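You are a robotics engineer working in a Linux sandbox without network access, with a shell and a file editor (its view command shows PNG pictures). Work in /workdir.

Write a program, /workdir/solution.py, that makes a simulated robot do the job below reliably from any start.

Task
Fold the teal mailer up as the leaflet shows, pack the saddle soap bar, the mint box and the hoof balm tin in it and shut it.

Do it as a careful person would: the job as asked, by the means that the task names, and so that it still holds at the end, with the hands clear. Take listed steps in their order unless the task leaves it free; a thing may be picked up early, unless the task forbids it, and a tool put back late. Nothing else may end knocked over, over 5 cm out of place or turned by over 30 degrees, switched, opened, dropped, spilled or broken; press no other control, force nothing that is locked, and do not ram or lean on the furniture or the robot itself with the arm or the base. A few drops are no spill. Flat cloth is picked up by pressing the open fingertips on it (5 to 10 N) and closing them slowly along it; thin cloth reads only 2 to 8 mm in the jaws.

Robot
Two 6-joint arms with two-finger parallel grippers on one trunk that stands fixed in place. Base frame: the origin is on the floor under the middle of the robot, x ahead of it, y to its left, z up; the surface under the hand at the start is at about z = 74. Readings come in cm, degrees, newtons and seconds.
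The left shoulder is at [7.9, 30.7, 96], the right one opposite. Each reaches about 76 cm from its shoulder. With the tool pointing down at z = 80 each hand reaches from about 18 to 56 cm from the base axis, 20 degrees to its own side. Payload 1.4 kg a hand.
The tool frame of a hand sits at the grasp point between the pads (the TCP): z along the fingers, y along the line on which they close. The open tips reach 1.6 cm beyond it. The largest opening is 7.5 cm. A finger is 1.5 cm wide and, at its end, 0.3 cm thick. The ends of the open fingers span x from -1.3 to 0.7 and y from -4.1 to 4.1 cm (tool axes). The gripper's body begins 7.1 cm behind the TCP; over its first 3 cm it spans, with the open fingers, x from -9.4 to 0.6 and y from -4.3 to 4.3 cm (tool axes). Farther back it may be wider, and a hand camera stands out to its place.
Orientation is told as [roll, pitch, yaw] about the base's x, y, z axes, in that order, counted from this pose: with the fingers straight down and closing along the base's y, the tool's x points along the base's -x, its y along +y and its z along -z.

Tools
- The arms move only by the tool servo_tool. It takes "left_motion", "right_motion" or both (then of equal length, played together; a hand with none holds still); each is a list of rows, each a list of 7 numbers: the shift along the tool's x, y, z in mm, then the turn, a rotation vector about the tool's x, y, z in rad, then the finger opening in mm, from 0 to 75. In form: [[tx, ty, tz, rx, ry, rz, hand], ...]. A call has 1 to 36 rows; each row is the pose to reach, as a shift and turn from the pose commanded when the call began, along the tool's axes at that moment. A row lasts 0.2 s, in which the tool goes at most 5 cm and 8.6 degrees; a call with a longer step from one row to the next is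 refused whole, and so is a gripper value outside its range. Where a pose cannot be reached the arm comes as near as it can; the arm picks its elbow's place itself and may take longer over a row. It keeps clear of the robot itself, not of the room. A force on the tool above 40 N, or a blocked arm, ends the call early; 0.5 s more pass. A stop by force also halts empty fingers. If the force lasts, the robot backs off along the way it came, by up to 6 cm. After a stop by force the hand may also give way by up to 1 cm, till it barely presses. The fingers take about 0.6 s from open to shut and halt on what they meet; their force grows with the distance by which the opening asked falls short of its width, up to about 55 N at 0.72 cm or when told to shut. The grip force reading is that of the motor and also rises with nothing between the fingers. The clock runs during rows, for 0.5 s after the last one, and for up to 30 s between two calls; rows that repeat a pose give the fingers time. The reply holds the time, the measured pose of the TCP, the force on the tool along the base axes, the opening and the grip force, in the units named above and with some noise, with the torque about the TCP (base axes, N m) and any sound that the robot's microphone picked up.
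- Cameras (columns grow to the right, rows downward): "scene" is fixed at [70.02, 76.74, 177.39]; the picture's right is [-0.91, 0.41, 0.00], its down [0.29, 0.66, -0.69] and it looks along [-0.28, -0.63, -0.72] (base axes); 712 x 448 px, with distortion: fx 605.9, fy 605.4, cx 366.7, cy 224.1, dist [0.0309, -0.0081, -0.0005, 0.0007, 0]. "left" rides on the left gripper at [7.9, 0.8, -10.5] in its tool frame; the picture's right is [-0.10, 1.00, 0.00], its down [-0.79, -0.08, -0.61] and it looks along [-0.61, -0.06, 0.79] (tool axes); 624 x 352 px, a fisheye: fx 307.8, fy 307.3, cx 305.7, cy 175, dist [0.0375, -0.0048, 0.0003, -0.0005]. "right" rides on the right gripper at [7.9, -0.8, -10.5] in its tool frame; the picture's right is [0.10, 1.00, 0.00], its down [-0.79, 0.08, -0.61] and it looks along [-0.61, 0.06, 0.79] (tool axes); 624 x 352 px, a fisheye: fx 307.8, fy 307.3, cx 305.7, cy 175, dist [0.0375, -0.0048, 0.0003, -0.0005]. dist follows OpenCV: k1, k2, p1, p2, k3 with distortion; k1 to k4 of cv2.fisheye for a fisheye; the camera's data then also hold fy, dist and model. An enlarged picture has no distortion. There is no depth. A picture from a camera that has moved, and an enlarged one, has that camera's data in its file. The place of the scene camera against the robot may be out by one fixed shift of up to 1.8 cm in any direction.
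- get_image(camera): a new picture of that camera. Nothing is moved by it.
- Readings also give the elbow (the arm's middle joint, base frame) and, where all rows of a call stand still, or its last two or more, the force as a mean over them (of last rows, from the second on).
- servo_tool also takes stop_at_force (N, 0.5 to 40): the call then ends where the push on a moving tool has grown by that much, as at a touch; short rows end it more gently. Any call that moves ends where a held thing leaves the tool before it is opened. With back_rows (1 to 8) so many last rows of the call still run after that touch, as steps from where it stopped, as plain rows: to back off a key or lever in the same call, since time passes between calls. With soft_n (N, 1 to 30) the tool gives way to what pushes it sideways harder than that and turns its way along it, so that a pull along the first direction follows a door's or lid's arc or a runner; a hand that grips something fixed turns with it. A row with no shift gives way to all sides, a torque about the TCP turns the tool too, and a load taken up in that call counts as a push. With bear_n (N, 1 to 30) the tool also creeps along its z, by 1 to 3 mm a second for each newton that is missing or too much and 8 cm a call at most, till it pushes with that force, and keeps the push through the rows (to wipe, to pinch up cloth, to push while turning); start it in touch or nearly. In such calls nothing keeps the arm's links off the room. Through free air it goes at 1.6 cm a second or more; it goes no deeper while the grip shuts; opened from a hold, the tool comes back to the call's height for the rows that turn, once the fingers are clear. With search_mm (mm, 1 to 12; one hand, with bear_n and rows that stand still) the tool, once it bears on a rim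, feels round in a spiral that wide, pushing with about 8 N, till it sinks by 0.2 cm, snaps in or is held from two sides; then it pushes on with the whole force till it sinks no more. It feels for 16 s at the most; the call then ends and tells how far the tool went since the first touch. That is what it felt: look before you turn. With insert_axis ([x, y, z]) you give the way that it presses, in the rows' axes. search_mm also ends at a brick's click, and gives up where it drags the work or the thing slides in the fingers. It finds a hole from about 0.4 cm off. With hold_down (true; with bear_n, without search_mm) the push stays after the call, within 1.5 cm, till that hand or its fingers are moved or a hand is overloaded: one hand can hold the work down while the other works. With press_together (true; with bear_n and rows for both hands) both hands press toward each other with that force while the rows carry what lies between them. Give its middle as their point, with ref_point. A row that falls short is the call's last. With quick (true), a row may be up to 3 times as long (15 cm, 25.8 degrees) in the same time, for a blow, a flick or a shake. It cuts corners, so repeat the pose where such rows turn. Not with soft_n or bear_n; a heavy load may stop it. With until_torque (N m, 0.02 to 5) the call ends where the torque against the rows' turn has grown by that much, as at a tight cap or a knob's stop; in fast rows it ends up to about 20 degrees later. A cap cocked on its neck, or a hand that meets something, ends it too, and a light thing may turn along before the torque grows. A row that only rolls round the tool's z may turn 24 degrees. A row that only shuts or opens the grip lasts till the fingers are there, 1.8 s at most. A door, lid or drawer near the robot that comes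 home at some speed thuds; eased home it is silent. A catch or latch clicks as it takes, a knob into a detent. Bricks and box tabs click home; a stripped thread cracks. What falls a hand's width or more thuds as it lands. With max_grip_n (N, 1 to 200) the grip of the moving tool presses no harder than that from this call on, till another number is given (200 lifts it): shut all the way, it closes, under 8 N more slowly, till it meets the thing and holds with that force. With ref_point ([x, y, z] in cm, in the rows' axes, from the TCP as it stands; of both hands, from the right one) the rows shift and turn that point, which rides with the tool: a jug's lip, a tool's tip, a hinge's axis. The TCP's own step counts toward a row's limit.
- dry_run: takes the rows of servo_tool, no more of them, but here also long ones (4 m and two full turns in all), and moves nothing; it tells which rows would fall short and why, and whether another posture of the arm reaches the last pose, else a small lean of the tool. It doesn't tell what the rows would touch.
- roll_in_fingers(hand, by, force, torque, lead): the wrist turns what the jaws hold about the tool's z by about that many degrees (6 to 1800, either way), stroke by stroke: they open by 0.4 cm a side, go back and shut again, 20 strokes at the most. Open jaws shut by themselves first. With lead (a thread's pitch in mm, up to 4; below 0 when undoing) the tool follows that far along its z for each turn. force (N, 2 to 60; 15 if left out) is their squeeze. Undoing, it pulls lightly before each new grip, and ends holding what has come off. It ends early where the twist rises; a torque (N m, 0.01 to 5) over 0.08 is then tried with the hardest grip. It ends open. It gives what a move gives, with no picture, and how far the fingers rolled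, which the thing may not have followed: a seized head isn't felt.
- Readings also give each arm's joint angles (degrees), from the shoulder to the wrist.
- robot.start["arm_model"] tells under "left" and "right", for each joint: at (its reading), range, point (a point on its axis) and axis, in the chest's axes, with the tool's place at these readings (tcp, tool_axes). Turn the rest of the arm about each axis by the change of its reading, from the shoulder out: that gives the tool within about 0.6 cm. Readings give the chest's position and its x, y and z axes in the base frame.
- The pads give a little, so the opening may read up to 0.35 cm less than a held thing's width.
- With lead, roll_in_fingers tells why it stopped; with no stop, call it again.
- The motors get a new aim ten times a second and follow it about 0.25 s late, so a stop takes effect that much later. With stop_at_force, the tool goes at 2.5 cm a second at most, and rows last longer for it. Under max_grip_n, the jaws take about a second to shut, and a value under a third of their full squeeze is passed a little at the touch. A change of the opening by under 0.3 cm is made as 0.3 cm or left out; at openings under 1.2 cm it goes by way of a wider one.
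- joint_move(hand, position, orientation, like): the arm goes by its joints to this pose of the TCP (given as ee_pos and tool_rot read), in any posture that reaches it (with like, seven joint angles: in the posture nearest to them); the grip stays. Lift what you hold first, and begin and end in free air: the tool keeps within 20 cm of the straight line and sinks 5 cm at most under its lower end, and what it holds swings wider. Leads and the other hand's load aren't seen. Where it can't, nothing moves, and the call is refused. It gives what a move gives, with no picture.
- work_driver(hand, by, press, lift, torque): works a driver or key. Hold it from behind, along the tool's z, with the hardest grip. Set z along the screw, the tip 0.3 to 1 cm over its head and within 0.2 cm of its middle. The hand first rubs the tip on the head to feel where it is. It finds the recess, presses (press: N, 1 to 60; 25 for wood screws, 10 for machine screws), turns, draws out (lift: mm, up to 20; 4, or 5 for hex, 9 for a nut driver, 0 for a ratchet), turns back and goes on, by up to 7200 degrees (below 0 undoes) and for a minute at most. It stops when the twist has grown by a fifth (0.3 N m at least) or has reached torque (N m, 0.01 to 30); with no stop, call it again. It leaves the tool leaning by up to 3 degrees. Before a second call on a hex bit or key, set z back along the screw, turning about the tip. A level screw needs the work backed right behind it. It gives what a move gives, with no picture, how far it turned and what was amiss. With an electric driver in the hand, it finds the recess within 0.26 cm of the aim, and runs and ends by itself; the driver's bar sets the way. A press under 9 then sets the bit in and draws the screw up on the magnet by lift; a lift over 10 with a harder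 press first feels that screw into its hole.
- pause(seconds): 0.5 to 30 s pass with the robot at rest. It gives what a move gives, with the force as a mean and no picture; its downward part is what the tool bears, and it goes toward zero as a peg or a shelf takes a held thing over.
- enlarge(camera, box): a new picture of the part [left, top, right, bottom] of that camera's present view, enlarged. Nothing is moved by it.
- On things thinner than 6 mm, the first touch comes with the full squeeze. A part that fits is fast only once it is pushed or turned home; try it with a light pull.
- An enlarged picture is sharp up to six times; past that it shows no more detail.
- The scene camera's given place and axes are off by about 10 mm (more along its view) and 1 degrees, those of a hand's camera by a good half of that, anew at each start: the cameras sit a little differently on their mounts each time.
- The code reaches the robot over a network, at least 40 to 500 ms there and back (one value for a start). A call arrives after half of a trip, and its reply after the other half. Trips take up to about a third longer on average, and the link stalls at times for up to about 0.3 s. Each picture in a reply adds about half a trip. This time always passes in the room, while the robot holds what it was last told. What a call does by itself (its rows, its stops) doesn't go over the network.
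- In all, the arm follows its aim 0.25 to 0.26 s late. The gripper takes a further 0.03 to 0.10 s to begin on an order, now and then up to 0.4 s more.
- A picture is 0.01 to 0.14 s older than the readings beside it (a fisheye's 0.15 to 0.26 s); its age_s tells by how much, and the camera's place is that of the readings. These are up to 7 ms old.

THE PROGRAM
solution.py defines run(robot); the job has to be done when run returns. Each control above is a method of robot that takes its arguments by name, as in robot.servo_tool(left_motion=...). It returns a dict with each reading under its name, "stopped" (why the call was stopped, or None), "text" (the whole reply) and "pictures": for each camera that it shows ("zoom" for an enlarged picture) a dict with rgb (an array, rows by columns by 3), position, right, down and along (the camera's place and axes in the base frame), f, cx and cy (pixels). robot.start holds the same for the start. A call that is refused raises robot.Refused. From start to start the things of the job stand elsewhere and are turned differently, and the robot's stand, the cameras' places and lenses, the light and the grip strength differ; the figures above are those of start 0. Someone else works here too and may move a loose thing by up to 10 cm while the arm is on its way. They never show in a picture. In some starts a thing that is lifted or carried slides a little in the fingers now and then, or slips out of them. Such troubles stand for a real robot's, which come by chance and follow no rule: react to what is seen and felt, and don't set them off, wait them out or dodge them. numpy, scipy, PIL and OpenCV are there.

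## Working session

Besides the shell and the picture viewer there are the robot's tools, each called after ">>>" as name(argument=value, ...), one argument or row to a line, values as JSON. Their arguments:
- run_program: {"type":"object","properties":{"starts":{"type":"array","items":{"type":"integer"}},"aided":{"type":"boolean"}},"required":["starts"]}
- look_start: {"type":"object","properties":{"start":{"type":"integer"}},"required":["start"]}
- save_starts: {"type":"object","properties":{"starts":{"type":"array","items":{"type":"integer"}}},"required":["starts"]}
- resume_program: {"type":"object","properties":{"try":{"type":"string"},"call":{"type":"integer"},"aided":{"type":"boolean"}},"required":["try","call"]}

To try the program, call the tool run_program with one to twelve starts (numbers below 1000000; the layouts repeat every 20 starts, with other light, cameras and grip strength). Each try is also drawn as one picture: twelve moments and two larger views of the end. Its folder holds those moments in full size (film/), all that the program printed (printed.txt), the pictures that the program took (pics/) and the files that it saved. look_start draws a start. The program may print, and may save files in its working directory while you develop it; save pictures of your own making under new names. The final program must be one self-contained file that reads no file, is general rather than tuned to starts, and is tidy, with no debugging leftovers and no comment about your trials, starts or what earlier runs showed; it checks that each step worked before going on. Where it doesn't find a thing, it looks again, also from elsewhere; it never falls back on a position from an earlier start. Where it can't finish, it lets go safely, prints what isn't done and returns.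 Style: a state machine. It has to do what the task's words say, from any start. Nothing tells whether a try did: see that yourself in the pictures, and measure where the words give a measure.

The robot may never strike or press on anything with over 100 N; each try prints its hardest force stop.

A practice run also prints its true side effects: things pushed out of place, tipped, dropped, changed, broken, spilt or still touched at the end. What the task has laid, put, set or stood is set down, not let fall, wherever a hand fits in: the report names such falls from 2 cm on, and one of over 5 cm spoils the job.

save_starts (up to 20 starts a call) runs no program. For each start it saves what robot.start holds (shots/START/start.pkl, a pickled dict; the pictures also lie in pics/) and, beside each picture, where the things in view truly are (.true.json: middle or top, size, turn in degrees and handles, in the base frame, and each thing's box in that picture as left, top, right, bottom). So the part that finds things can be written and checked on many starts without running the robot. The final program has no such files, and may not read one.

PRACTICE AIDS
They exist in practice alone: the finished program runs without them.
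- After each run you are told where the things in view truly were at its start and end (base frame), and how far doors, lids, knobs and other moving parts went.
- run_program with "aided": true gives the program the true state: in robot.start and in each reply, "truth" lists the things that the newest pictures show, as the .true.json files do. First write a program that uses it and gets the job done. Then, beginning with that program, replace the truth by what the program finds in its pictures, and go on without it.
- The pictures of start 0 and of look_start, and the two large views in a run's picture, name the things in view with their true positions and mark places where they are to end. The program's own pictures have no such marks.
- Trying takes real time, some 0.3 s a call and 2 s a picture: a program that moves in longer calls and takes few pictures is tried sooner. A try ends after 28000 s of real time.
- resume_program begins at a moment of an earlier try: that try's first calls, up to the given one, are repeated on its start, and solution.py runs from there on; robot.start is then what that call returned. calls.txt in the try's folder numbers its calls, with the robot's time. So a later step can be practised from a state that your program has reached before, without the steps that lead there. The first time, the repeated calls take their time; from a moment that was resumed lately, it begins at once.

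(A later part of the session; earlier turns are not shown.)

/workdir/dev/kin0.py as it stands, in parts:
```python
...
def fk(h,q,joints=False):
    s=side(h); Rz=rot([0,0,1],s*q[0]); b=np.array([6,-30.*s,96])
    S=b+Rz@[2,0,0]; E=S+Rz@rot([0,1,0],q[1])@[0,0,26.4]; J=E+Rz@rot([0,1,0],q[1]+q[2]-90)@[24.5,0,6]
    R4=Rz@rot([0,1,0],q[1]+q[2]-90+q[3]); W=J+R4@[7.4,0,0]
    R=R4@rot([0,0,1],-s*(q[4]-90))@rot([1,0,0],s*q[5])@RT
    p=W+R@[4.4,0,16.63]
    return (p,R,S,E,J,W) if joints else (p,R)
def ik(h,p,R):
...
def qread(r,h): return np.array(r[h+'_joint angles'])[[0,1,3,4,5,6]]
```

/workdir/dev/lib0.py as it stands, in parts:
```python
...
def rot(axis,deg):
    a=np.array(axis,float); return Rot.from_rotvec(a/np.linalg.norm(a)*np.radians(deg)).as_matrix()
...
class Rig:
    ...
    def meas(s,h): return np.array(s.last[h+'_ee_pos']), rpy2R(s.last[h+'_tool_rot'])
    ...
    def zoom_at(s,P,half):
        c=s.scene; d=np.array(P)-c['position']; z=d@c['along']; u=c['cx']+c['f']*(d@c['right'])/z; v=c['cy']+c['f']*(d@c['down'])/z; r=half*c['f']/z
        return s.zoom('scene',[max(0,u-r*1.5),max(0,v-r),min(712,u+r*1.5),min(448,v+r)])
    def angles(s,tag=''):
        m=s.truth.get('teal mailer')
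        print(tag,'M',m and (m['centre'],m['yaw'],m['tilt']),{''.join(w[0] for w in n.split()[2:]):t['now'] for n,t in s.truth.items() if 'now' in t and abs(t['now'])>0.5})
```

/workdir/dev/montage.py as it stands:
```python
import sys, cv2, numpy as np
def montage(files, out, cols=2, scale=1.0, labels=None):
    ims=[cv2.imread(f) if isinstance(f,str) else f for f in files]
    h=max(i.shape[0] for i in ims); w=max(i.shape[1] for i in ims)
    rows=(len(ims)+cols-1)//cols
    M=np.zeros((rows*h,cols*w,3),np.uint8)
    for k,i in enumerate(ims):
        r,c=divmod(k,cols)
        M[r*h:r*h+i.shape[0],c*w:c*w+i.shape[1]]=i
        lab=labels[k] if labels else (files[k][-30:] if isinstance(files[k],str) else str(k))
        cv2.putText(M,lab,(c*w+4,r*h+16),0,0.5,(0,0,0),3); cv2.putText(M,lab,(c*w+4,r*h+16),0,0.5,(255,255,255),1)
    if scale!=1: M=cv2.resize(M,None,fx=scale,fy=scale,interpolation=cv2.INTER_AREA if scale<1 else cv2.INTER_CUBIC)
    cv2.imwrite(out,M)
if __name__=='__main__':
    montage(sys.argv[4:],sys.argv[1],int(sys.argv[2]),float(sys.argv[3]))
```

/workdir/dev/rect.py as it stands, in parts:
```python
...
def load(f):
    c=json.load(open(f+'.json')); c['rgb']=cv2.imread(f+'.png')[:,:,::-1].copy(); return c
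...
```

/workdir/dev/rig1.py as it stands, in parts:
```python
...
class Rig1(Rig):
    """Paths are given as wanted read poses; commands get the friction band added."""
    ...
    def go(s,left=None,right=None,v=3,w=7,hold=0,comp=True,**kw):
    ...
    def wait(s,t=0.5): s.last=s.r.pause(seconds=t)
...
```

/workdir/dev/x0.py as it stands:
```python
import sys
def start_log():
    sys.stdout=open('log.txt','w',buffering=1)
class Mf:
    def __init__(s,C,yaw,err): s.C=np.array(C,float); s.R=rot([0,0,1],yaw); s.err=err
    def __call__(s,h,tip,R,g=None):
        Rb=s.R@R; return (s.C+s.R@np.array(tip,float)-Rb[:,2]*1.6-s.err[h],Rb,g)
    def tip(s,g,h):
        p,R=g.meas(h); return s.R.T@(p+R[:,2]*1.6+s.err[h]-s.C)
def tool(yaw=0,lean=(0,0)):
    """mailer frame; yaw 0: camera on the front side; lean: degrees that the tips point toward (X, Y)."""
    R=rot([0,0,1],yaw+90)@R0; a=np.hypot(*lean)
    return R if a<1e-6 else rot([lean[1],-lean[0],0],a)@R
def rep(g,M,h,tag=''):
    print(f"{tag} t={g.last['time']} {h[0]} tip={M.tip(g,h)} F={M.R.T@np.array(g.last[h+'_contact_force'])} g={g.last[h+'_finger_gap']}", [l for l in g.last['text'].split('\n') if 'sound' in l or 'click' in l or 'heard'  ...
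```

View /workdir/start0/pics/000_scene.png

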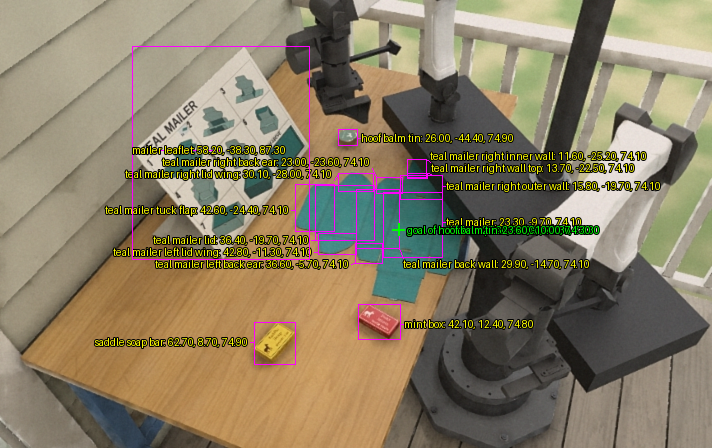

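```bash
cd /workdir; cat dev/vis0.py; ls runs/010_start7 runs/010_start7/pics | head -40; cat runs/010_start7/log.txt; python3 - <<'E'
import json
d=json.load(open('shots/7/pics/000_scene.true.json'))
for t in (d if isinstance(d,list) else d.get('things',d)): print(t)
E
```

```text
import cv2
CARD=0.25
def _panels():
    P={}
    def add(n,parent,pivot,axis,poly): P[n]=(parent,np.array([*pivot,CARD/2]),np.array([*axis,0.]),np.array(poly,float))
    sym=lambda half:[*half,*[(-x,y) for x,y in half[::-1]]]
    add('base',None,(0,0),(1,0),sym([(9.33,-5.15),(9.33,5.15)]))
    add('front','base',(0,-5.15),(-1,0),sym([(0.3,-10.34),(0.8,-10.6),(1.12,-11.39),(8.99,-11.39),(8.99,-5.15)]))
    add('back','base',(0,5.15),(1,0),sym([(8.99,5.15),(8.99,11.44)]))
    add('lid','back',(0,11.44),(1,0),sym([(8.21,11.44),(8.21,21.48)]))
    add('tuck','lid',(0,21.48),(1,0),sym([(7.68,21.48),(7.68,24.9),(7.52,25.75),(7.0,26.52),(6.28,26.98),(5.5,27.12)]))
    ear=[(8.99,5.5),(13.2,5.5),(13.58,5.88),(13.58,9.62),(11.15,11.04),(8.99,11.18)]
    for n,s in (('R',1),('L',-1)):
        m=lambda pts,t=1:[(s*x,t*y) for x,y in pts][::s*t]
        add('fear'+n,'front',(s*8.99,0),(0,-s),m(ear,-1))
        add('bear'+n,'back',(s*8.99,0),(0,-s),m(ear))
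        add('wing'+n,'lid',(s*8.21,0),(0,-s),m([(8.21,11.78),(9.43,12.02),(10.68,12.72),(11.78,13.7),(12.8,14.95),(13.5,16),(13.5,18.8),(8.21,20.78)]))
        add('outer'+n,'base',(s*9.33,0),(0,-s),m([(9.33,-5.15),(9.8,-5.28),(15.63,-5.28),(15.63,5.28),(9.8,5.28),(9.33,5.15)]))
        add('top'+n,'outer'+n,(s*15.63,0),(0,-s),m([(15.63,-4.86),(16.3,-4.83),(16.3,4.83),(15.63,4.86)]))
        add('inner'+n,'top'+n,(s*16.3,0),(0,-s),m([(16.3,-4.83),(22.23,-4.5),(22.23,4.5),(16.3,4.83)]))
    return P
PANELS=_panels()
def panel_poses(ang):
    T={}
    for n,(par,piv,ax,_) in PANELS.items():
        if par is None: T[n]=(np.eye(3),np.zeros(3)); continue
        R,t=T[par]; Rh=rot(ax,ang.get(n,0)); T[n]=(R@Rh,t+R@(piv-Rh@piv))
    return T
def cam_pose(c): return np.array(c['position'],float),Rot.from_matrix(np.stack([c['right'],c['down'],c['along']],1)).as_matrix()
def project(c,X):
    x,y,z=X[...,0],X[...,1],X[...,2]; d=c.get('dist')
    if c.get('model')=='fisheye':
        r=np.hypot(x,y)+1e-9; t=np.arctan2(r,z); t2=t*t; k=t*(1+t2*(d[0]+t2*(d[1]+t2*(d[2]+t2*d[3]))))/r; a,b=x*k,y*k
    else:
        z=np.maximum(z,1e-3); a,b=x/z,y/z
        if d is not None:
            r2=np.minimum(a*a+b*b,1.5); k=1+r2*(d[0]+r2*(d[1]+r2*d[4])); a,b=a*k+2*d[2]*a*b+d[3]*(r2+2*a*a),b*k+d[2]*(r2+2*b*b)+2*d[3]*a*b
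    return np.stack([c['cx']+c['f']*a,c['cy']+c.get('fy',c['f'])*b],-1)
def unproject(c,uv):
    uv=np.asarray(uv,float); a=(uv[...,0]-c['cx'])/c['f']; b=(uv[...,1]-c['cy'])/c.get('fy',c['f']); d=c.get('dist')
    if c.get('model')=='fisheye':
        r=np.hypot(a,b)+1e-9; t=r.copy()
        for _ in range(6): t2=t*t; t=r/(1+t2*(d[0]+t2*(d[1]+t2*(d[2]+t2*d[3]))))
        return np.stack([a/r*np.sin(t),b/r*np.sin(t),np.cos(t)],-1)
    x,y=a,b
    if d is not None:
        for _ in range(5): r2=x*x+y*y; k=1+r2*(d[0]+r2*d[1]); x,y=a/k,b/k
    v=np.stack([x,y,np.ones_like(x)],-1); return v/np.linalg.norm(v,axis=-1,keepdims=True)
def flat_outline(step=0.5):
    pts,nrm=[],[]
    polys={n:p[3].astype(np.float32) for n,p in PANELS.items()}
    for n,poly in polys.items():
        for a,b in zip(poly,np.roll(poly,-1,0)):
            L=np.linalg.norm(b-a); t=(b-a)/L; o=np.array([t[1],-t[0]])
            k=int(L/step)
            for i in range(k):
                p=a+(b-a)*(i+.5)/k
                if all(cv2.pointPolygonTest(q,tuple(map(float,p+o*e)),True)<-0.01 for q in polys.values() for e in (.1,.5)) and not (abs(p[0])>22 and abs(p[1])<1.4):
                    pts.append([*p,CARD]); nrm.append([*o,0])
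    return np.array(pts),np.array(nrm)
def teal(rgb):
    f=rgb.astype(np.float32); return ((f[...,1]+f[...,2])/2-f[...,0])/(f.sum(-1)/3+25)
def sample(img,uv): return cv2.remap(img,uv[...,0].astype(np.float32),uv[...,1].astype(np.float32),cv2.INTER_LINEAR,borderMode=cv2.BORDER_CONSTANT,borderValue=np.nan)
def fit_flat(c,p,R,dbg=None):
    """p,R: camera pose in the mailer frame."""
    P,N=flat_outline(); f=c['rgb'].astype(np.float32); tl=(f[...,1]+f[...,2])/2-f[...,0]
    for rng in (40,30,20,12,6,4,3,3):
        uv=project(c,(P-p)@R); n=project(c,(P+N*.05-p)@R)-uv; tg=project(c,(P+np.cross(N,[0,0,1])*.05-p)@R)-uv
        tg/=np.linalg.norm(tg,axis=1,keepdims=True); n=n-tg*(n*tg).sum(1,keepdims=True); n/=np.linalg.norm(n,axis=1,keepdims=True)
        s=np.arange(-rng-3,rng+3.1,.5); prof=sample(tl,uv[:,None]+n[:,None]*s[None,:,None])
        ins,out=prof[:,:-12],prof[:,12:]; gr=prof[:,5:-7]-prof[:,7:-5]
        sc=np.nan_to_num(np.where((ins>35)&(out<-15),gr,0)); k=sc.argmax(1); ok=sc.max(1)>8
        d=s[6:-6][k]; i=np.arange(len(k)); k0=np.clip(k,1,sc.shape[1]-2); a,b,e=gr[i,k0-1],gr[i,k0],gr[i,k0+1]; d=d+np.nan_to_num(np.clip(.5*(a-e)/(a-2*b+e-1e-9),-1,1))*.5
        tgt=(uv+n*d[:,None])[ok]; nn=n[ok]; Q=P[ok]
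        for it in range(4):
            res=lambda x:((project(c,(Q-p-x[:3])@(Rot.from_rotvec(x[3:]).as_matrix()@R))-tgt)*nn).sum(1)
            r=res(np.zeros(6)); J=np.stack([(res(np.eye(6)[j]*1e-4)-r)/1e-4 for j in range(6)],1)
            w=1/(1+(r/max(rng/4,.6))**2); A=J.T@(J*w[:,None])+np.diag([1,1,1,400,400,400.])*rng/4; x=-np.linalg.solve(A,J.T@(w*r))
            p=p+x[:3]; R=Rot.from_rotvec(x[3:]).as_matrix()@R
    if dbg is not None:
        im=cv2.resize(c['rgb'][...,::-1],None,fx=2,fy=2)
        for u,o in zip(project(c,(P-p)@R),ok): cv2.circle(im,(int(u[0]*2+1),int(u[1]*2+1)),1,(0,0,255) if o else (255,0,0),-1)
        dbg.append(im)
    return p,R,ok.sum(),np.median(np.abs(r))
runs/010_start7:
calls.txt
film
film.png
log.txt
pics
printed.txt
solution.py

runs/010_start7/pics:
000_left.json
000_left.png
000_right.json
000_right.png
000_scene.json
000_scene.png
014_zoom.json
014_zoom.png
press t=6.7 l tip=[3.17 2.93 0.35] F=[-6.1 -4.6  9.7] g=0.0 []
open 30 zc 0.4 [22.9   2.57  0.18] [8.1 2.1 4.1]
    0.5 [22.87  2.54  0.18] [ 7.5 -0.4 -1. ]
    1 [22.86  2.61  0.44] [ 7.3  0.3 -1.6]
    1.5 [22.82  2.59  1.06] [ 8.3  1.2 -2.1]
    2.5 [22.58  2.58  2.03] [ 6.  -0.4 -0.9]
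    4 [21.92  2.58  3.6 ] [ 5.7 -1.1 -0.6]
   up M ([38.6, -1.9, 74.1], -90.0, 0) {'riw': 15.6, 'rwt': 16.1, 'row': 0.6}
{'name': 'teal mailer', 'centre': [38.3, -1.0, 74.1], 'size': [18.6, 10.3, 0.3], 'yaw': -90.0, 'tilt': 0, 'foot_top_z': [74.0, 74.3], 'box': [275, 199, 340, 256]}
{'name': 'saddle soap bar', 'centre': [64.7, 21.2, 74.9], 'size': [7.2, 4.4, 1.8], 'yaw': -48.0, 'tilt': 0, 'foot_top_z': [74.0, 75.8], 'box': [355, 144, 385, 163]}
{'name': 'teal mailer inside', 'top': [38.7, -1.0, 74.3], 'size': [14.2, 7.6], 'yaw': -90.0}
{'name': 'mint box', 'centre': [52.5, 30.1, 74.8], 'size': [7.6, 4.0, 1.7], 'yaw': 78.0, 'tilt': 0, 'foot_top_z': [74.0, 75.7]}
{'name': 'hoof balm tin', 'centre': [36.5, -51.7, 74.9], 'size': [5.0, 5.0, 1.8], 'yaw': 162.0, 'tilt': 0, 'foot_top_z': [74.0, 75.8], 'box': [373, 377, 401, 405]}
{'name': 'teal mailer right front ear', 'centre': [30.0, -12.2, 74.1], 'handles': [[30.4, -13.9, 74.1]], 'moves': 'turns', 'axis': [-1.0, 0.01, 0.0], 'pivot': [29.8, -9.9, 74.1], 'now': -0.0, 'shut_open': [90.0, 0.0], 'box': [272, 255, 302, 274]}
{'name': 'teal mailer right outer wall', 'centre': [38.2, -13.5, 74.1], 'moves': 'turns', 'axis': [-1.0, 0.01, 0.0], 'pivot': [38.2, -10.3, 74.1], 'now': -0.0, 'shut_open': [90.0, 0.0], 'box': [298, 244, 351, 275]}
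{'name': 'teal mailer right wall top', 'centre': [38.2, -17.0, 74.1], 'moves': 'turns', 'axis': [-1.0, 0.01, 0.0], 'pivot': [38.2, -16.6, 74.1], 'now': -0.0, 'shut_open': [90.0, 0.0], 'box': [309, 262, 349, 276]}
{'name': 'teal mailer left front ear', 'centre': [30.2, 10.3, 74.1], 'handles': [[30.5, 12.0, 74.1]], 'moves': 'turns', 'axis': [1.0, -0.01, 0.0], 'pivot': [29.9, 8.0, 74.1], 'now': -0.0, 'shut_open': [90.0, 0.0], 'box': [250, 200, 274, 216]}
{'name': 'teal mailer front wall', 'centre': [30.0, -1.0, 74.1], 'moves': 'turns', 'axis': [0.01, 1.0, 0.0], 'pivot': [33.1, -1.0, 74.1], 'now': 0.0, 'shut_open': [90.0, 0.0], 'box': [251, 209, 298, 263]}
{'name': 'teal mailer right inner wall', 'centre': [38.2, -20.4, 74.1], 'handles': [[38.1, -22.7, 74.1]], 'moves': 'turns', 'axis': [-1.0, 0.01, 0.0], 'pivot': [38.2, -17.3, 74.1], 'now': -0.0, 'shut_open': [90.0, 0.0], 'box': [309, 263, 359, 294]}
{'name': 'teal mailer left outer wall', 'centre': [38.3, 11.5, 74.1], 'moves': 'turns', 'axis': [1.0, -0.01, 0.0], 'pivot': [38.3, 8.3, 74.1], 'now': -0.0, 'shut_open': [90.0, 0.0], 'box': [268, 188, 313, 209]}
{'name': 'teal mailer left wall top', 'centre': [38.3, 15.0, 74.1], 'moves': 'turns', 'axis': [1.0, -0.01, 0.0], 'pivot': [38.3, 14.6, 74.1], 'now': -0.0, 'shut_open': [90.0, 0.0], 'box': [268, 189, 287, 195]}
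{'name': 'teal mailer left inner wall', 'centre': [38.4, 18.4, 74.1], 'handles': [[38.4, 20.7, 74.1]], 'moves': 'turns', 'axis': [1.0, -0.01, 0.0], 'pivot': [38.3, 15.3, 74.1], 'now': -0.0, 'shut_open': [90.0, 0.0], 'box': [263, 177, 287, 193]}
{'name': 'teal mailer right back ear', 'centre': [46.4, -12.3, 74.1], 'handles': [[46.0, -14.0, 74.1]], 'moves': 'turns', 'axis': [-1.0, 0.01, 0.0], 'pivot': [46.6, -10.0, 74.1], 'now': 0.0, 'shut_open': [90.0, 0.0], 'box': [341, 236, 367, 256]}
{'name': 'teal mailer left back ear', 'centre': [46.5, 10.2, 74.1], 'handles': [[46.1, 11.9, 74.1]], 'moves': 'turns', 'axis': [1.0, -0.01, 0.0], 'pivot': [46.7, 8.0, 74.1], 'now': 0.0, 'shut_open': [90.0, 0.0], 'box': [310, 186, 336, 200]}
```

```bash
cd /workdir; cat > dev/e5.py <<'E'
def run(robot):
    start_log(); g=Rig1(robot)
    M=Mf([38.3,-1,74],-90,{'left':np.array([-.3,.4,-.2]),'right':np.array([-.7,-.3,0])})
    RL=tool(0,(25,0))
    g.go(left=[M('left',[0,4,6],RL,0)],right=[M('right',[16,7.5,8],tool(),75)],v=2.5,w=4.5,hold=3)
    g.go(left=[M('left',[0,4,0],RL),M('left',[-.2,4,-2],RL)],v=.7,hold=2); rep(g,M,'left','press')
    def look(tag):
        g.zoom_at(M.C+M.R@[8,8,2],12); g.angles(tag)
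        m=g.truth.get('teal mailer')
        if m: M.C[:2]=m['centre'][:2]; M.R=rot([0,0,1],m['yaw'])
    look('start')
    R=tool(0,(-30,0)); gap=75; Y=7.3; hx=8.99; ex=13.58; pre=2.0
    out=R[:,1]*np.sign(R[0,1])*gap/20
    P=lambda x,z:M('right',np.array([x,Y,z])-out,R,gap)
    tip=lambda:M.tip(g,'right')+out
    g.go(right=[P(ex+1.3,7),P(ex+1.3,1)],v=2,w=5,hold=1)
    g.go(right=[P(ex+1.3,-.2)],v=.4,hold=2); zc=tip()[2]
    g.go(right=[P(ex+1.3,zc-.2),P(ex-pre,zc-.2)],v=.3,hold=2); print('zc',zc.round(2),tip(),M.R.T@g.last['right_contact_force'])
    for dz in (.6,1.2):
        g.go(right=[P(ex-pre+dz*.3,zc+dz)],v=.25,hold=1); print('   ',dz,tip(),M.R.T@g.last['right_contact_force'])
    look('up')
    for x,z in ((11.3,2.0),(10.3,2.3),(9.3,2.5),(8.3,2.5),(7.3,2.3),(6.5,1.8)):
        g.go(right=[P(x,z)],v=.4,hold=4); print('   ',x,z,tip(),M.R.T@g.last['right_contact_force']); look('push')
        g.go(right=[P(14,1)],v=.8,hold=4); look('   rest')
        g.go(right=[P(x+.7,z)],v=.8)
    g.go(right=[P(14,1)],v=.8,hold=4); look('   rest')
    g.wait(10); look('   10 s')
    g.wait(30); look('   40 s')
E
cat dev/lib0.py dev/kin0.py dev/rig1.py dev/x0.py dev/e5.py > solution.py
```

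```text
(no output)
```

>>> run_program(
  starts=[7],
  aided=true,
)

```text
start 7: the program ran to its end; ended at 115 s after 45 calls; force stops 0; side effects: prize box is still touched; prize box back is still touched; picture: runs/011_start7/film.png
truly, at the start (base frame, cm): teal mailer middle [38.3, -1.0, 74.1], turned -90.0 degrees; saddle soap bar middle [64.7, 21.2, 74.9], turned -48.0 degrees; teal mailer inside top [38.7, -1.0, 74.3], turned -90.0 degrees; mint box middle [52.5, 30.1, 74.8], turned 78.0 degrees; hoof balm tin middle [36.5, -51.7, 74.9], turned 162.0 degrees; teal mailer right front ear middle [30.0, -12.2, 74.1], turned to -0.0 degrees (shut 90.0, open 0.0); teal mailer right outer wall middle [38.2, -13.5, 74.1], turned to -0.0 degrees (shut 90.0, open 0.0); teal mailer right wall top middle [38.2, -17.0, 74.1], turned to -0.0 degrees (shut 90.0, open 0.0); teal mailer left front ear middle [30.2, 10.3, 74.1], turned to -0.0 degrees (shut 90.0, open 0.0); teal mailer front wall middle [30.0, -1.0, 74.1], turned to 0.0 degrees (shut 90.0, open 0.0); teal mailer right inner wall middle [38.2, -20.4, 74.1], turned to -0.0 degrees (shut 90.0, open 0.0); teal mailer left outer wall middle [38.3, 11.5, 74.1], turned to -0.0 degrees (shut 90.0, open 0.0); teal mailer left wall top middle [38.3, 15.0, 74.1], turned to -0.0 degrees (shut 90.0, open 0.0); teal mailer left inner wall middle [38.4, 18.4, 74.1], turned to -0.0 degrees (shut 90.0, open 0.0); teal mailer right back ear middle [46.4, -12.3, 74.1], turned to 0.0 degrees (shut 90.0, open 0.0); teal mailer left back ear middle [46.5, 10.2, 74.1], turned to 0.0 degrees (shut 90.0, open 0.0)
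truly, at the end (base frame, cm): teal mailer middle [38.3, -1.2, 74.2], turned -90.0 degrees; saddle soap bar middle [64.7, 21.2, 74.9], turned -48.0 degrees; teal mailer inside top [38.7, -1.2, 74.3], turned -90.0 degrees; mint box middle [52.5, 30.1, 74.8], turned 78.0 degrees; hoof balm tin middle [36.5, -51.7, 74.9], turned 162.0 degrees; teal mailer right back ear middle [46.4, -12.4, 74.1], turned to 0.0 degrees (shut 90.0, open 0.0); teal mailer back wall middle [46.6, -1.2, 74.1], turned to 0.0 degrees (shut 90.0, open 0.0); teal mailer right outer wall middle [38.3, -13.7, 74.2], turned to 0.0 degrees (shut 90.0, open 0.0); teal mailer right lid wing middle [54.7, -11.7, 74.2], turned to 0.0 degrees (shut 90.0, open 0.0); teal mailer right wall top middle [38.2, -17.1, 74.2], turned to -0.0 degrees (shut 90.0, open 0.0); teal mailer left back ear middle [46.5, 10.1, 74.1], turned to 0.0 degrees (shut 90.0, open 0.0); teal mailer right inner wall middle [38.2, -20.5, 74.2], turned to -0.0 degrees (shut 90.0, open 0.0); teal mailer lid middle [54.8, -1.2, 74.1], turned to -0.0 degrees (shut 90.0, open 0.0); teal mailer left outer wall middle [38.4, 11.3, 74.2], turned to 0.0 degrees (shut 90.0, open 0.0); teal mailer front wall middle [30.1, -1.1, 74.2], turned to -0.0 degrees (shut 90.0, open 0.0); teal mailer left lid wing middle [54.8, 9.3, 74.1], turned to 0.0 degrees (shut 90.0, open 0.0)
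truly, parts that move: teal mailer right front ear turns from 90 (shut) to 0 (open) degrees: -0 at the start, -0 to -0 on the way, -0 at the end; teal mailer right outer wall turns from 90 (shut) to 0 (open) degrees: -0 at the start, -0 to -0 on the way, 0 at the end; teal mailer right wall top turns from 90 (shut) to 0 (open) degrees: -0 at the start, -0 to -0 on the way, -0 at the end; teal mailer left front ear turns from 90 (shut) to 0 (open) degrees: -0 at the start, -0 to -0 on the way, -0 at the end; teal mailer front wall turns from 90 (shut) to 0 (open) degrees: 0 at the start, 0 to 0 on the way, -0 at the end; teal mailer right inner wall turns from 90 (shut) to 0 (open) degrees: -0 at the start, -0 to -0 on the way, -0 at the end; teal mailer left outer wall turns from 90 (shut) to 0 (open) degrees: -0 at the start, -0 to -0 on the way, 0 at the end; teal mailer left wall top turns from 90 (shut) to 0 (open) degrees: -0 at the start, -0 to -0 on the way, -0 at the end
```

```bash
cd /workdir; cat runs/011_start7/log.txt; ls runs/011_start7/pics
```

```text
press t=6.7 l tip=[0.16 3.99 0.29] F=[-3.2 -1.4 10.3] g=0.0 []
start M ([38.3, -1.0, 74.1], -90.0, 0) {}
zc 0.3 [13.52  8.29  0.05] [ 5.6 -4.9  2.7]
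    0.6 [13.64  7.65  0.27] [ 2.1 -0.3 -1.3]
    1.2 [12.94  7.41  0.82] [ 0.9 -0.  -2.1]
up M ([38.3, -1.0, 74.2], -90.0, 0) {}
    11.3 2.0 [11.62  7.22  1.48] [ 0.7 -0.6 -1.3]
push M ([38.3, -1.0, 74.2], -90.0, 0) {}
   rest M ([38.3, -1.0, 74.2], -90.0, 0) {}
    10.3 2.3 [10.33  7.27  2.23] [ 2.2 -4.9 -0.2]
push M ([38.3, -1.0, 74.2], -90.0, 0) {}
   rest M ([38.3, -1.0, 74.2], -90.0, 0) {}
    9.3 2.5 [9.38 7.15 2.61] [ 2.6 -4.8  1.1]
push M ([38.3, -1.0, 74.2], -90.0, 0) {}
   rest M ([38.3, -1.0, 74.2], -90.0, 0) {}
    8.3 2.5 [8.29 7.55 2.69] [ 1.6 -5.1  0.3]
push M ([38.3, -1.1, 74.2], -90.0, 0) {}
   rest M ([38.3, -1.1, 74.2], -90.0, 0) {}
    7.3 2.3 [7.19 7.46 2.56] [ 2.  -5.5  0.7]
push M ([38.3, -1.1, 74.2], -90.0, 0) {}
   rest M ([38.3, -1.1, 74.2], -90.0, 0) {}
    6.5 1.8 [6.48 7.4  1.93] [ 2.2 -4.4  0.9]
push M ([38.3, -1.1, 74.2], -90.0, 0) {}
   rest M ([38.3, -1.1, 74.2], -90.0, 0) {}
   rest M ([38.3, -1.1, 74.2], -90.0, 0) {}
   10 s M ([38.3, -1.1, 74.2], -90.0, 0) {}
   40 s M ([38.3, -1.2, 74.2], -90.0, 0) {}
000_left.json
000_left.png
000_right.json
000_right.png
000_scene.json
000_scene.png
004_zoom.json
004_zoom.png
011_zoom.json
011_zoom.png
014_zoom.json
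014_zoom.png
016_zoom.json
016_zoom.png
020_zoom.json
020_zoom.png
022_zoom.json
022_zoom.png
026_zoom.json
026_zoom.png
029_zoom.json
029_zoom.png
032_zoom.json
032_zoom.png
035_zoom.json
035_zoom.png
039_zoom.json
039_zoom.png
042_zoom.json
042_zoom.png
046_zoom.json
046_zoom.png
048_zoom.json
048_zoom.png
052_zoom.json
052_zoom.png
055_zoom.json
055_zoom.png
058_zoom.json
058_zoom.png
```

```bash
cd /workdir; python3 dev/montage.py view/a.png 2 1.0 runs/011_start7/pics/011_zoom.png runs/011_start7/pics/014_zoom.png; cat runs/011_start7/printed.txt | head; grep -n "" runs/011_start7/calls.txt | head -14
```

```text
1:1 3.1 s servo_tool
2:2 6.7 s servo_tool
3:3 6.9 s enlarge
4:4 9.8 s servo_tool
5:5 11.6 s servo_tool
6:6 15.4 s servo_tool
7:7 17.1 s servo_tool
8:8 18.7 s servo_tool
9:9 19.0 s enlarge
10:10 21.3 s servo_tool
11:11 21.6 s enlarge
12:12 24.1 s servo_tool
13:13 24.3 s enlarge
14:14 25.8 s servo_tool
```

View /workdir/view/a.png

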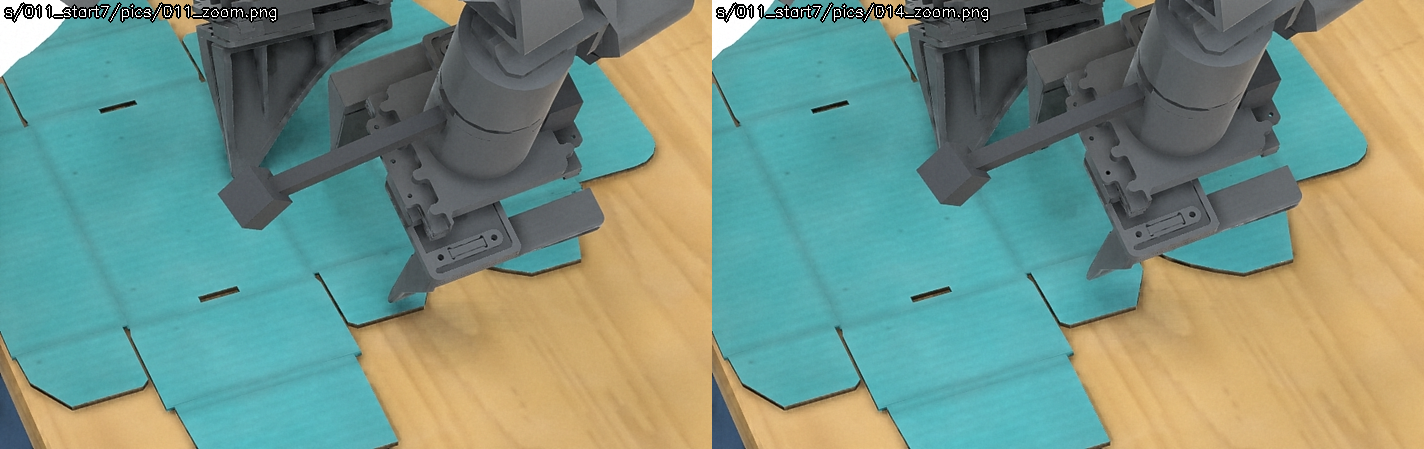

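```bash
cd /workdir; cat > dev/e6.py <<'E'
def run(robot):
    start_log(); g=Rig1(robot); D=[]
    M=Mf([38.3,-1,74],-90,{'left':np.array([-.3,.4,-.2]),'right':np.array([-.7,-.3,0])})
    rng=np.random.default_rng(0)
    for yaw,lean in ((0,10),(60,-20)):
        R={'left':tool(-yaw,(lean,0)),'right':tool(yaw,(-lean,0))}; P={'left':np.array([-18,12,0.]),'right':np.array([18,12,0.])}
        g.go(**{h:[M(h,P[h]+[0,0,6],R[h],0)] for h in H},v=2.5,w=4.5,hold=3)
        g.go(**{h:[M(h,P[h]+[0,0,-2.5],R[h],0)] for h in H},v=.8,hold=3)
        for i in range(12):
            g.go(**{h:[M(h,P[h]+[*rng.uniform(-1.6,1.6,2),rng.uniform(-3.5,-2)],Rot.from_rotvec(rng.uniform(-5,5,3),degrees=True).as_matrix()@R[h],0)] for h in H},v=.8,w=3,hold=7)
            for h in H: D.append((h,ik(h,*g.cmd[h])[0],qread(g.last,h),g.last[h+'_contact_force'],g.last[h+'_torque'],g.meas(h)))
        g.go(**{h:[M(h,P[h]+[0,0,6],R[h],0)] for h in H},v=1.5,hold=1)
    pickle.dump(D,open('D.pkl','wb'))
E
cat dev/lib0.py dev/kin0.py dev/rig1.py dev/x0.py dev/e6.py > solution.py
```

```text
(no output)
```

>>> run_program(
  starts=[7],
  aided=true,
)

```text
start 7: the program ran to its end; ended at 84 s after 30 calls; force stops 0; side effects: none; picture: runs/012_start7/film.png
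truly, at the start (base frame, cm): teal mailer middle [38.3, -1.0, 74.1], turned -90.0 degrees; saddle soap bar middle [64.7, 21.2, 74.9], turned -48.0 degrees; teal mailer inside top [38.7, -1.0, 74.3], turned -90.0 degrees; mint box middle [52.5, 30.1, 74.8], turned 78.0 degrees; hoof balm tin middle [36.5, -51.7, 74.9], turned 162.0 degrees; teal mailer right front ear middle [30.0, -12.2, 74.1], turned to -0.0 degrees (shut 90.0, open 0.0); teal mailer right outer wall middle [38.2, -13.5, 74.1], turned to -0.0 degrees (shut 90.0, open 0.0); teal mailer right wall top middle [38.2, -17.0, 74.1], turned to -0.0 degrees (shut 90.0, open 0.0); teal mailer left front ear middle [30.2, 10.3, 74.1], turned to -0.0 degrees (shut 90.0, open 0.0); teal mailer front wall middle [30.0, -1.0, 74.1], turned to 0.0 degrees (shut 90.0, open 0.0); teal mailer right inner wall middle [38.2, -20.4, 74.1], turned to -0.0 degrees (shut 90.0, open 0.0); teal mailer left outer wall middle [38.3, 11.5, 74.1], turned to -0.0 degrees (shut 90.0, open 0.0); teal mailer left wall top middle [38.3, 15.0, 74.1], turned to -0.0 degrees (shut 90.0, open 0.0); teal mailer left inner wall middle [38.4, 18.4, 74.1], turned to -0.0 degrees (shut 90.0, open 0.0); teal mailer right back ear middle [46.4, -12.3, 74.1], turned to 0.0 degrees (shut 90.0, open 0.0); teal mailer left back ear middle [46.5, 10.2, 74.1], turned to 0.0 degrees (shut 90.0, open 0.0)
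truly, at the end (base frame, cm): teal mailer middle [38.3, -1.0, 74.1], turned -90.0 degrees; saddle soap bar middle [64.7, 21.2, 74.9], turned -48.0 degrees; teal mailer inside top [38.7, -1.0, 74.3], turned -90.0 degrees; mint box middle [52.5, 30.1, 74.8], turned 78.0 degrees; hoof balm tin middle [36.5, -51.7, 74.9], turned 162.0 degrees; teal mailer right lid wing middle [54.6, -11.6, 74.1], turned to 0.0 degrees (shut 90.0, open 0.0); teal mailer right back ear middle [46.4, -12.3, 74.1], turned to 0.0 degrees (shut 90.0, open 0.0); teal mailer left back ear middle [46.5, 10.2, 74.1], turned to 0.0 degrees (shut 90.0, open 0.0); teal mailer left lid wing middle [54.7, 9.4, 74.1], turned to 0.0 degrees (shut 90.0, open 0.0); teal mailer left inner wall middle [38.4, 18.4, 74.1], turned to -0.0 degrees (shut 90.0, open 0.0); teal mailer left wall top middle [38.3, 15.0, 74.1], turned to -0.0 degrees (shut 90.0, open 0.0); teal mailer right wall top middle [38.2, -17.0, 74.1], turned to -0.0 degrees (shut 90.0, open 0.0); teal mailer right inner wall middle [38.2, -20.4, 74.1], turned to -0.0 degrees (shut 90.0, open 0.0); teal mailer right outer wall middle [38.2, -13.5, 74.1], turned to -0.0 degrees (shut 90.0, open 0.0); teal mailer left outer wall middle [38.3, 11.5, 74.1], turned to -0.0 degrees (shut 90.0, open 0.0); teal mailer lid middle [54.7, -1.1, 74.1], turned to -0.0 degrees (shut 90.0, open 0.0)
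truly, parts that move: teal mailer right front ear turns from 90 (shut) to 0 (open) degrees: -0 at the start, -0 to -0 on the way, -0 at the end; teal mailer right outer wall turns from 90 (shut) to 0 (open) degrees: -0 at the start, -0 to -0 on the way, -0 at the end; teal mailer right wall top turns from 90 (shut) to 0 (open) degrees: -0 at the start, -0 to -0 on the way, -0 at the end; teal mailer left front ear turns from 90 (shut) to 0 (open) degrees: -0 at the start, -0 to -0 on the way, -0 at the end; teal mailer front wall turns from 90 (shut) to 0 (open) degrees: 0 at the start, 0 to 0 on the way, 0 at the end; teal mailer right inner wall turns from 90 (shut) to 0 (open) degrees: -0 at the start, -0 to -0 on the way, -0 at the end; teal mailer left outer wall turns from 90 (shut) to 0 (open) degrees: -0 at the start, -0 to -0 on the way, -0 at the end; teal mailer left wall top turns from 90 (shut) to 0 (open) degrees: -0 at the start, -0 to -0 on the way, -0 at the end
```

```bash
cd /workdir; cat > /tmp/a.py <<'E'
exec(open('dev/lib0.py').read()); exec(open('dev/kin0.py').read())
D=pickle.load(open('runs/012_start7/D.pkl','rb'))
def jac(h,q):
    p,R=fk(h,q); J=np.zeros((6,6))
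    for i in range(6):
        p1,R1=fk(h,q+np.eye(6)[i]*1e-3); J[:3,i]=(p1-p)/100/np.radians(1e-3); J[3:,i]=Rot.from_matrix(R1@R.T).as_rotvec()/np.radians(1e-3)
    return J
E=[];T=[]
for h,qc,q,F,Tq,m in D:
    q=ik(h,*m)[0]
    tau=-jac(h,q).T@np.r_[F,Tq]; E.append(qc-q); T.append(tau)
E=np.array(E);T=np.array(T)
for i in range(0,48,4): print(D[i][0][0],E[i],T[i],D[i][3])
for j in range(6):
    A=np.c_[np.radians(E[:,j]),np.ones(len(E))]; x=np.linalg.lstsq(A,T[:,j],rcond=None)[0]; print(j,x,np.std(T[:,j]-A@x),np.std(T[:,j]))
E
python3 /tmp/a.py
```

```text
l [ 1.02  4.34  0.01 -2.09  0.79  0.68] [ 0.39  3.48  0.41 -1.76  0.12  0.11] [-5.3, 2.5, 10.3]
l [-0.06  0.66  1.92 -3.35 -0.36 -0.28] [ 0.23  3.7   2.66  0.69  0.1  -0.1 ] [3.6, -0.6, 6.9]
l [-0.5   2.77 -0.37 -2.98  3.68 -1.19] [-1.37  0.8  -1.32 -2.43  0.56 -0.11] [-9.2, -0.5, 5.9]
l [ 0.43  3.29 -0.33 -5.01  2.09  0.59] [-0.51  1.7  -1.18 -2.57  0.38  0.12] [-9.3, 1.7, 8.1]
l [-0.02  2.67 -0.38 -4.02  3.14 -1.05] [-0.59  0.84 -1.49 -2.21  0.41 -0.06] [-8.4, 1.0, 5.8]
l [-0.13  0.45  1.87 -3.03  0.1   0.54] [ 0.76  3.26  2.38  0.69  0.   -0.01] [4.1, 0.6, 5.7]
l [-1.58  5.51 -4.07 -3.61 -0.83  0.19] [-1.67  2.85  0.6  -1.46  0.07 -0.15] [-5.5, -2.0, 8.3]
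l [ 0.3   0.64  1.88 -6.55 -2.5  -0.57] [-0.99  3.78  2.22  0.24 -0.34  0.11] [2.2, -3.0, 7.2]
l [-0.36  0.22  2.04 -2.28 -3.31  1.14] [-1.21  4.07  3.18  1.29 -0.27  0.22] [6.1, -4.5, 5.9]
l [ 3.69 -2.35  9.12 -9.39  6.13 -2.27] [-0.51  1.69  0.45 -0.7  -0.03 -0.03] [-2.2, -0.4, 4.6]
l [ 1.05  4.79 -1.45 -1.47  7.93 -4.31] [-2.9   7.42  2.79 -1.57  0.32 -0.57] [-9.0, -3.8, 17.2]
l [ 3.86  1.65  3.26 -4.67  8.67 -4.6 ] [-3.58  5.27  3.11  0.78  0.84 -0.11] [2.9, -8.9, 9.0]
0 [11.58 -0.68] 1.289128605704661 1.3477812562309903
1 [-4.72  3.99] 1.5596172302596003 1.5722749978307926
2 [6.14 1.47] 1.350625121250289 1.4001928561104944
3 [ 1.41 -0.53] 1.184674960399027 1.186803335270206
4 [3.4  0.03] 0.29649918703018097 0.4094456493380786
5 [ 3.98 -0.01] 0.12042702440918307 0.1649312046174338
```

```bash
cd /workdir; cat >> /tmp/a.py <<'E'
print()
K=np.array([80,80,80,40,10,10.])
for i in list(range(0,24,2))+list(range(25,48,4)):
    h,qc,q,F,Tq,m=D[i]; q=ik(h,*m)[0]; J=jac(h,q); pc,Rc=fk(h,qc)
    e=J@(T[i]/K); print(h[0],'cmd',pc-m[0],Rot.from_matrix(Rc@m[1].T).as_rotvec(degrees=True),'impl',e[:3]*100,np.degrees(e[3:]),F,Tq)
E
python3 /tmp/a.py | tail -19
```

```text
l cmd [-1.01 -0.44 -3.58] [ 1.31  2.11 -0.38] impl [-0.03 -0.08 -2.28] [0.75 0.2  0.36] [-5.3, 2.5, 10.3] [0.01, -0.07, -0.03]
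l cmd [-1.08 -1.07 -1.66] [-0.29  1.28 -1.54] impl [-3.37 -0.33 -3.24] [ 0.54  7.36 -1.28] [6.3, 1.0, 7.5] [0.0, -0.01, 0.06]
l cmd [-0.   -0.04 -1.29] [-0.49 -0.71 -0.27] impl [-2.43  0.64 -2.8 ] [ 1.87  5.2  -0.66] [3.6, -0.6, 6.9] [0.05, 0.1, 0.03]
l cmd [ 0.79 -0.04 -2.27] [-0.94 -1.46 -0.46] impl [ 1.68  0.   -0.59] [ 0.03 -3.72  0.42] [-8.8, 2.0, 6.3] [0.04, -0.04, -0.01]
l cmd [ 0.66  1.45 -2.52] [ 3.39 -1.44 -0.87] impl [ 2.04  1.38 -0.67] [ 2.32 -4.52  0.19] [-9.2, -0.5, 5.9] [0.0, 0.01, 0.02]
l cmd [-0.58  0.07 -2.43] [0.43 0.42 0.37] impl [-2.69  0.09 -3.31] [ 1.48  5.76 -0.67] [3.2, 1.2, 9.2] [0.08, 0.06, -0.05]
l cmd [ 0.98 -0.   -2.97] [ 1.66 -2.33  0.15] impl [ 1.69  0.54 -1.1 ] [ 1.53 -3.55  1.02] [-9.3, 1.7, 8.1] [-0.04, -0.02, -0.06]
l cmd [ 0.94  0.1  -1.56] [ 0.26 -2.91 -0.67] impl [-2.03  0.71 -2.87] [ 2.49  4.23 -0.84] [2.4, -0.1, 7.8] [0.06, 0.13, 0.02]
l cmd [ 1.05  0.8  -2.38] [ 2.77 -2.48 -0.85] impl [ 1.88  0.68 -0.45] [ 1.59 -4.08  0.16] [-8.4, 1.0, 5.8] [-0.06, 0.02, 0.03]
l cmd [ 0.22  1.11 -2.79] [ 3.13 -0.62 -1.32] impl [ 1.05  0.57 -1.37] [ 1.41 -2.43 -0.11] [-7.4, 1.2, 7.4] [-0.05, -0.07, 0.03]
l cmd [ 0.06  0.08 -1.17] [-0.04 -0.59  0.66] impl [-2.28 -0.02 -2.37] [ 0.92  4.92 -0.6 ] [4.1, 0.6, 5.7] [0.04, 0.06, -0.03]
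l cmd [-0.12 -0.94 -3.22] [-0.12  0.35 -0.06] impl [ 0.42 -0.51 -1.85] [-0.26 -0.81  0.38] [-6.7, 3.3, 10.0] [0.0, -0.06, -0.02]
r cmd [-1.02  1.14 -4.33] [ 3.81  1.61 -1.1 ] impl [-1.81  0.86 -3.8 ] [ 3.78  4.76 -1.15] [-0.9, -0.9, 10.4] [0.01, 0.01, -0.02]
r cmd [ 0.99 -0.88 -1.9 ] [ 1.63 -1.58 -0.85] impl [-1.76 -2.47 -2.77] [-2.99  4.75 -1.87] [1.7, 5.6, 7.6] [0.04, 0.02, 0.01]
r cmd [ 0.22 -1.25 -2.4 ] [ 0.68  0.91 -1.06] impl [-0.58 -2.07 -2.49] [-2.34  2.87 -0.56] [-1.7, 4.6, 8.6] [0.07, -0.07, -0.02]
r cmd [-1.14  1.37 -1.69] [ 9.06  1.53 -4.17] impl [-2.67 -0.09 -3.48] [ 2.01  6.55 -2.57] [5.4, 2.1, 6.5] [-0.1, -0.04, 0.07]
r cmd [ 0.78 -0.88 -3.64] [ 5.21 -2.08 -3.97] impl [-0.17 -1.65 -3.26] [-0.22  2.18 -1.06] [-6.7, 4.0, 12.6] [0.05, 0.03, 0.0]
r cmd [ 1.17 -0.49 -2.25] [14.    1.49 -3.31] impl [-2.15 -3.43 -6.04] [-0.52  7.71 -3.54] [-4.4, 9.5, 18.8] [0.1, 0.1, -0.07]
```

```bash
cd /workdir; cat > /tmp/b.py <<'E'
exec(open('/tmp/a.py').read().split('for i in range(0,48')[0])
F=np.array([d[3] for d in D]); Tq=np.array([d[4] for d in D])
Js=[jac(d[0],ik(d[0],*d[5])[0]) for d in D]
def fit(name,G):
    A=np.concatenate([-G(J)*np.radians(e) for J,e in zip(Js,E)]); x=np.linalg.lstsq(A,F.ravel(),rcond=None)[0]; print(name,x,np.std((A@x).reshape(-1,3)-F,0),F.std(0))
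fit('pinv3',lambda J:np.linalg.pinv(J[:3].T))
fit('full',lambda J:np.linalg.inv(J.T)[:3])
for lam in (.01,.03,.1): fit(f'damped{lam}',lambda J:(np.linalg.inv(J@J.T+lam**2*np.eye(6))@J)[:3])
for i in range(0,24,2): print(E[i],T[i])
E
python3 /tmp/b.py
```

```text
pinv3 [ 54.94  46.53  39.9   20.78  64.29 170.44] [4.12 3.46 3.2 ] [5.09 3.07 3.26]
full [21.2   0.95 -0.16 -0.05 -5.05 43.83] [4.55 2.57 3.28] [5.09 3.07 3.26]
damped0.01 [22.58 15.21 -7.03  9.74  8.29 41.74] [5.61 2.77 3.25] [5.09 3.07 3.26]
damped0.03 [ 26.82  35.19 -14.48  22.32  30.57  39.83] [5.6  2.56 3.68] [5.09 3.07 3.26]
damped0.1 [32.09 50.94 -4.87 34.75 42.35 43.29] [4.29 2.06 4.22] [5.09 3.07 3.26]
[ 1.02  4.34  0.01 -2.09  0.79  0.68] [ 0.39  3.48  0.41 -1.76  0.12  0.11]
[ 1.42  1.1   2.02 -1.93 -0.59 -0.12] [ 1.35  4.56  3.37  1.14 -0.21 -0.05]
[-0.06  0.66  1.92 -3.35 -0.36 -0.28] [ 0.23  3.7   2.66  0.69  0.1  -0.1 ]
[-0.29  2.81 -0.64 -3.65 -0.62 -0.77] [-0.25  1.   -1.32 -2.41  0.14  0.05]
[-0.5   2.77 -0.37 -2.98  3.68 -1.19] [-1.37  0.8  -1.32 -2.43  0.56 -0.11]
[ 0.14  1.7   2.64 -3.95  0.39  0.48] [ 0.9   4.6   2.85  0.43  0.07 -0.01]
[ 0.43  3.29 -0.33 -5.01  2.09  0.59] [-0.51  1.7  -1.18 -2.57  0.38  0.12]
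[-0.02  1.17  1.23 -5.03  0.66 -0.8 ] [ 0.28  3.8   2.33  0.28  0.29 -0.15]
[-0.02  2.67 -0.38 -4.02  3.14 -1.05] [-0.59  0.84 -1.49 -2.21  0.41 -0.06]
[-0.12  3.09 -0.28 -2.61  3.3  -1.2 ] [-0.37  1.85 -0.48 -2.12  0.33 -0.04]
[-0.13  0.45  1.87 -3.03  0.1   0.54] [ 0.76  3.26  2.38  0.69  0.   -0.01]
[ 1.    4.19 -0.77 -3.21 -0.2   0.95] [ 0.56  3.02 -0.15 -2.09 -0.01  0.14]
```

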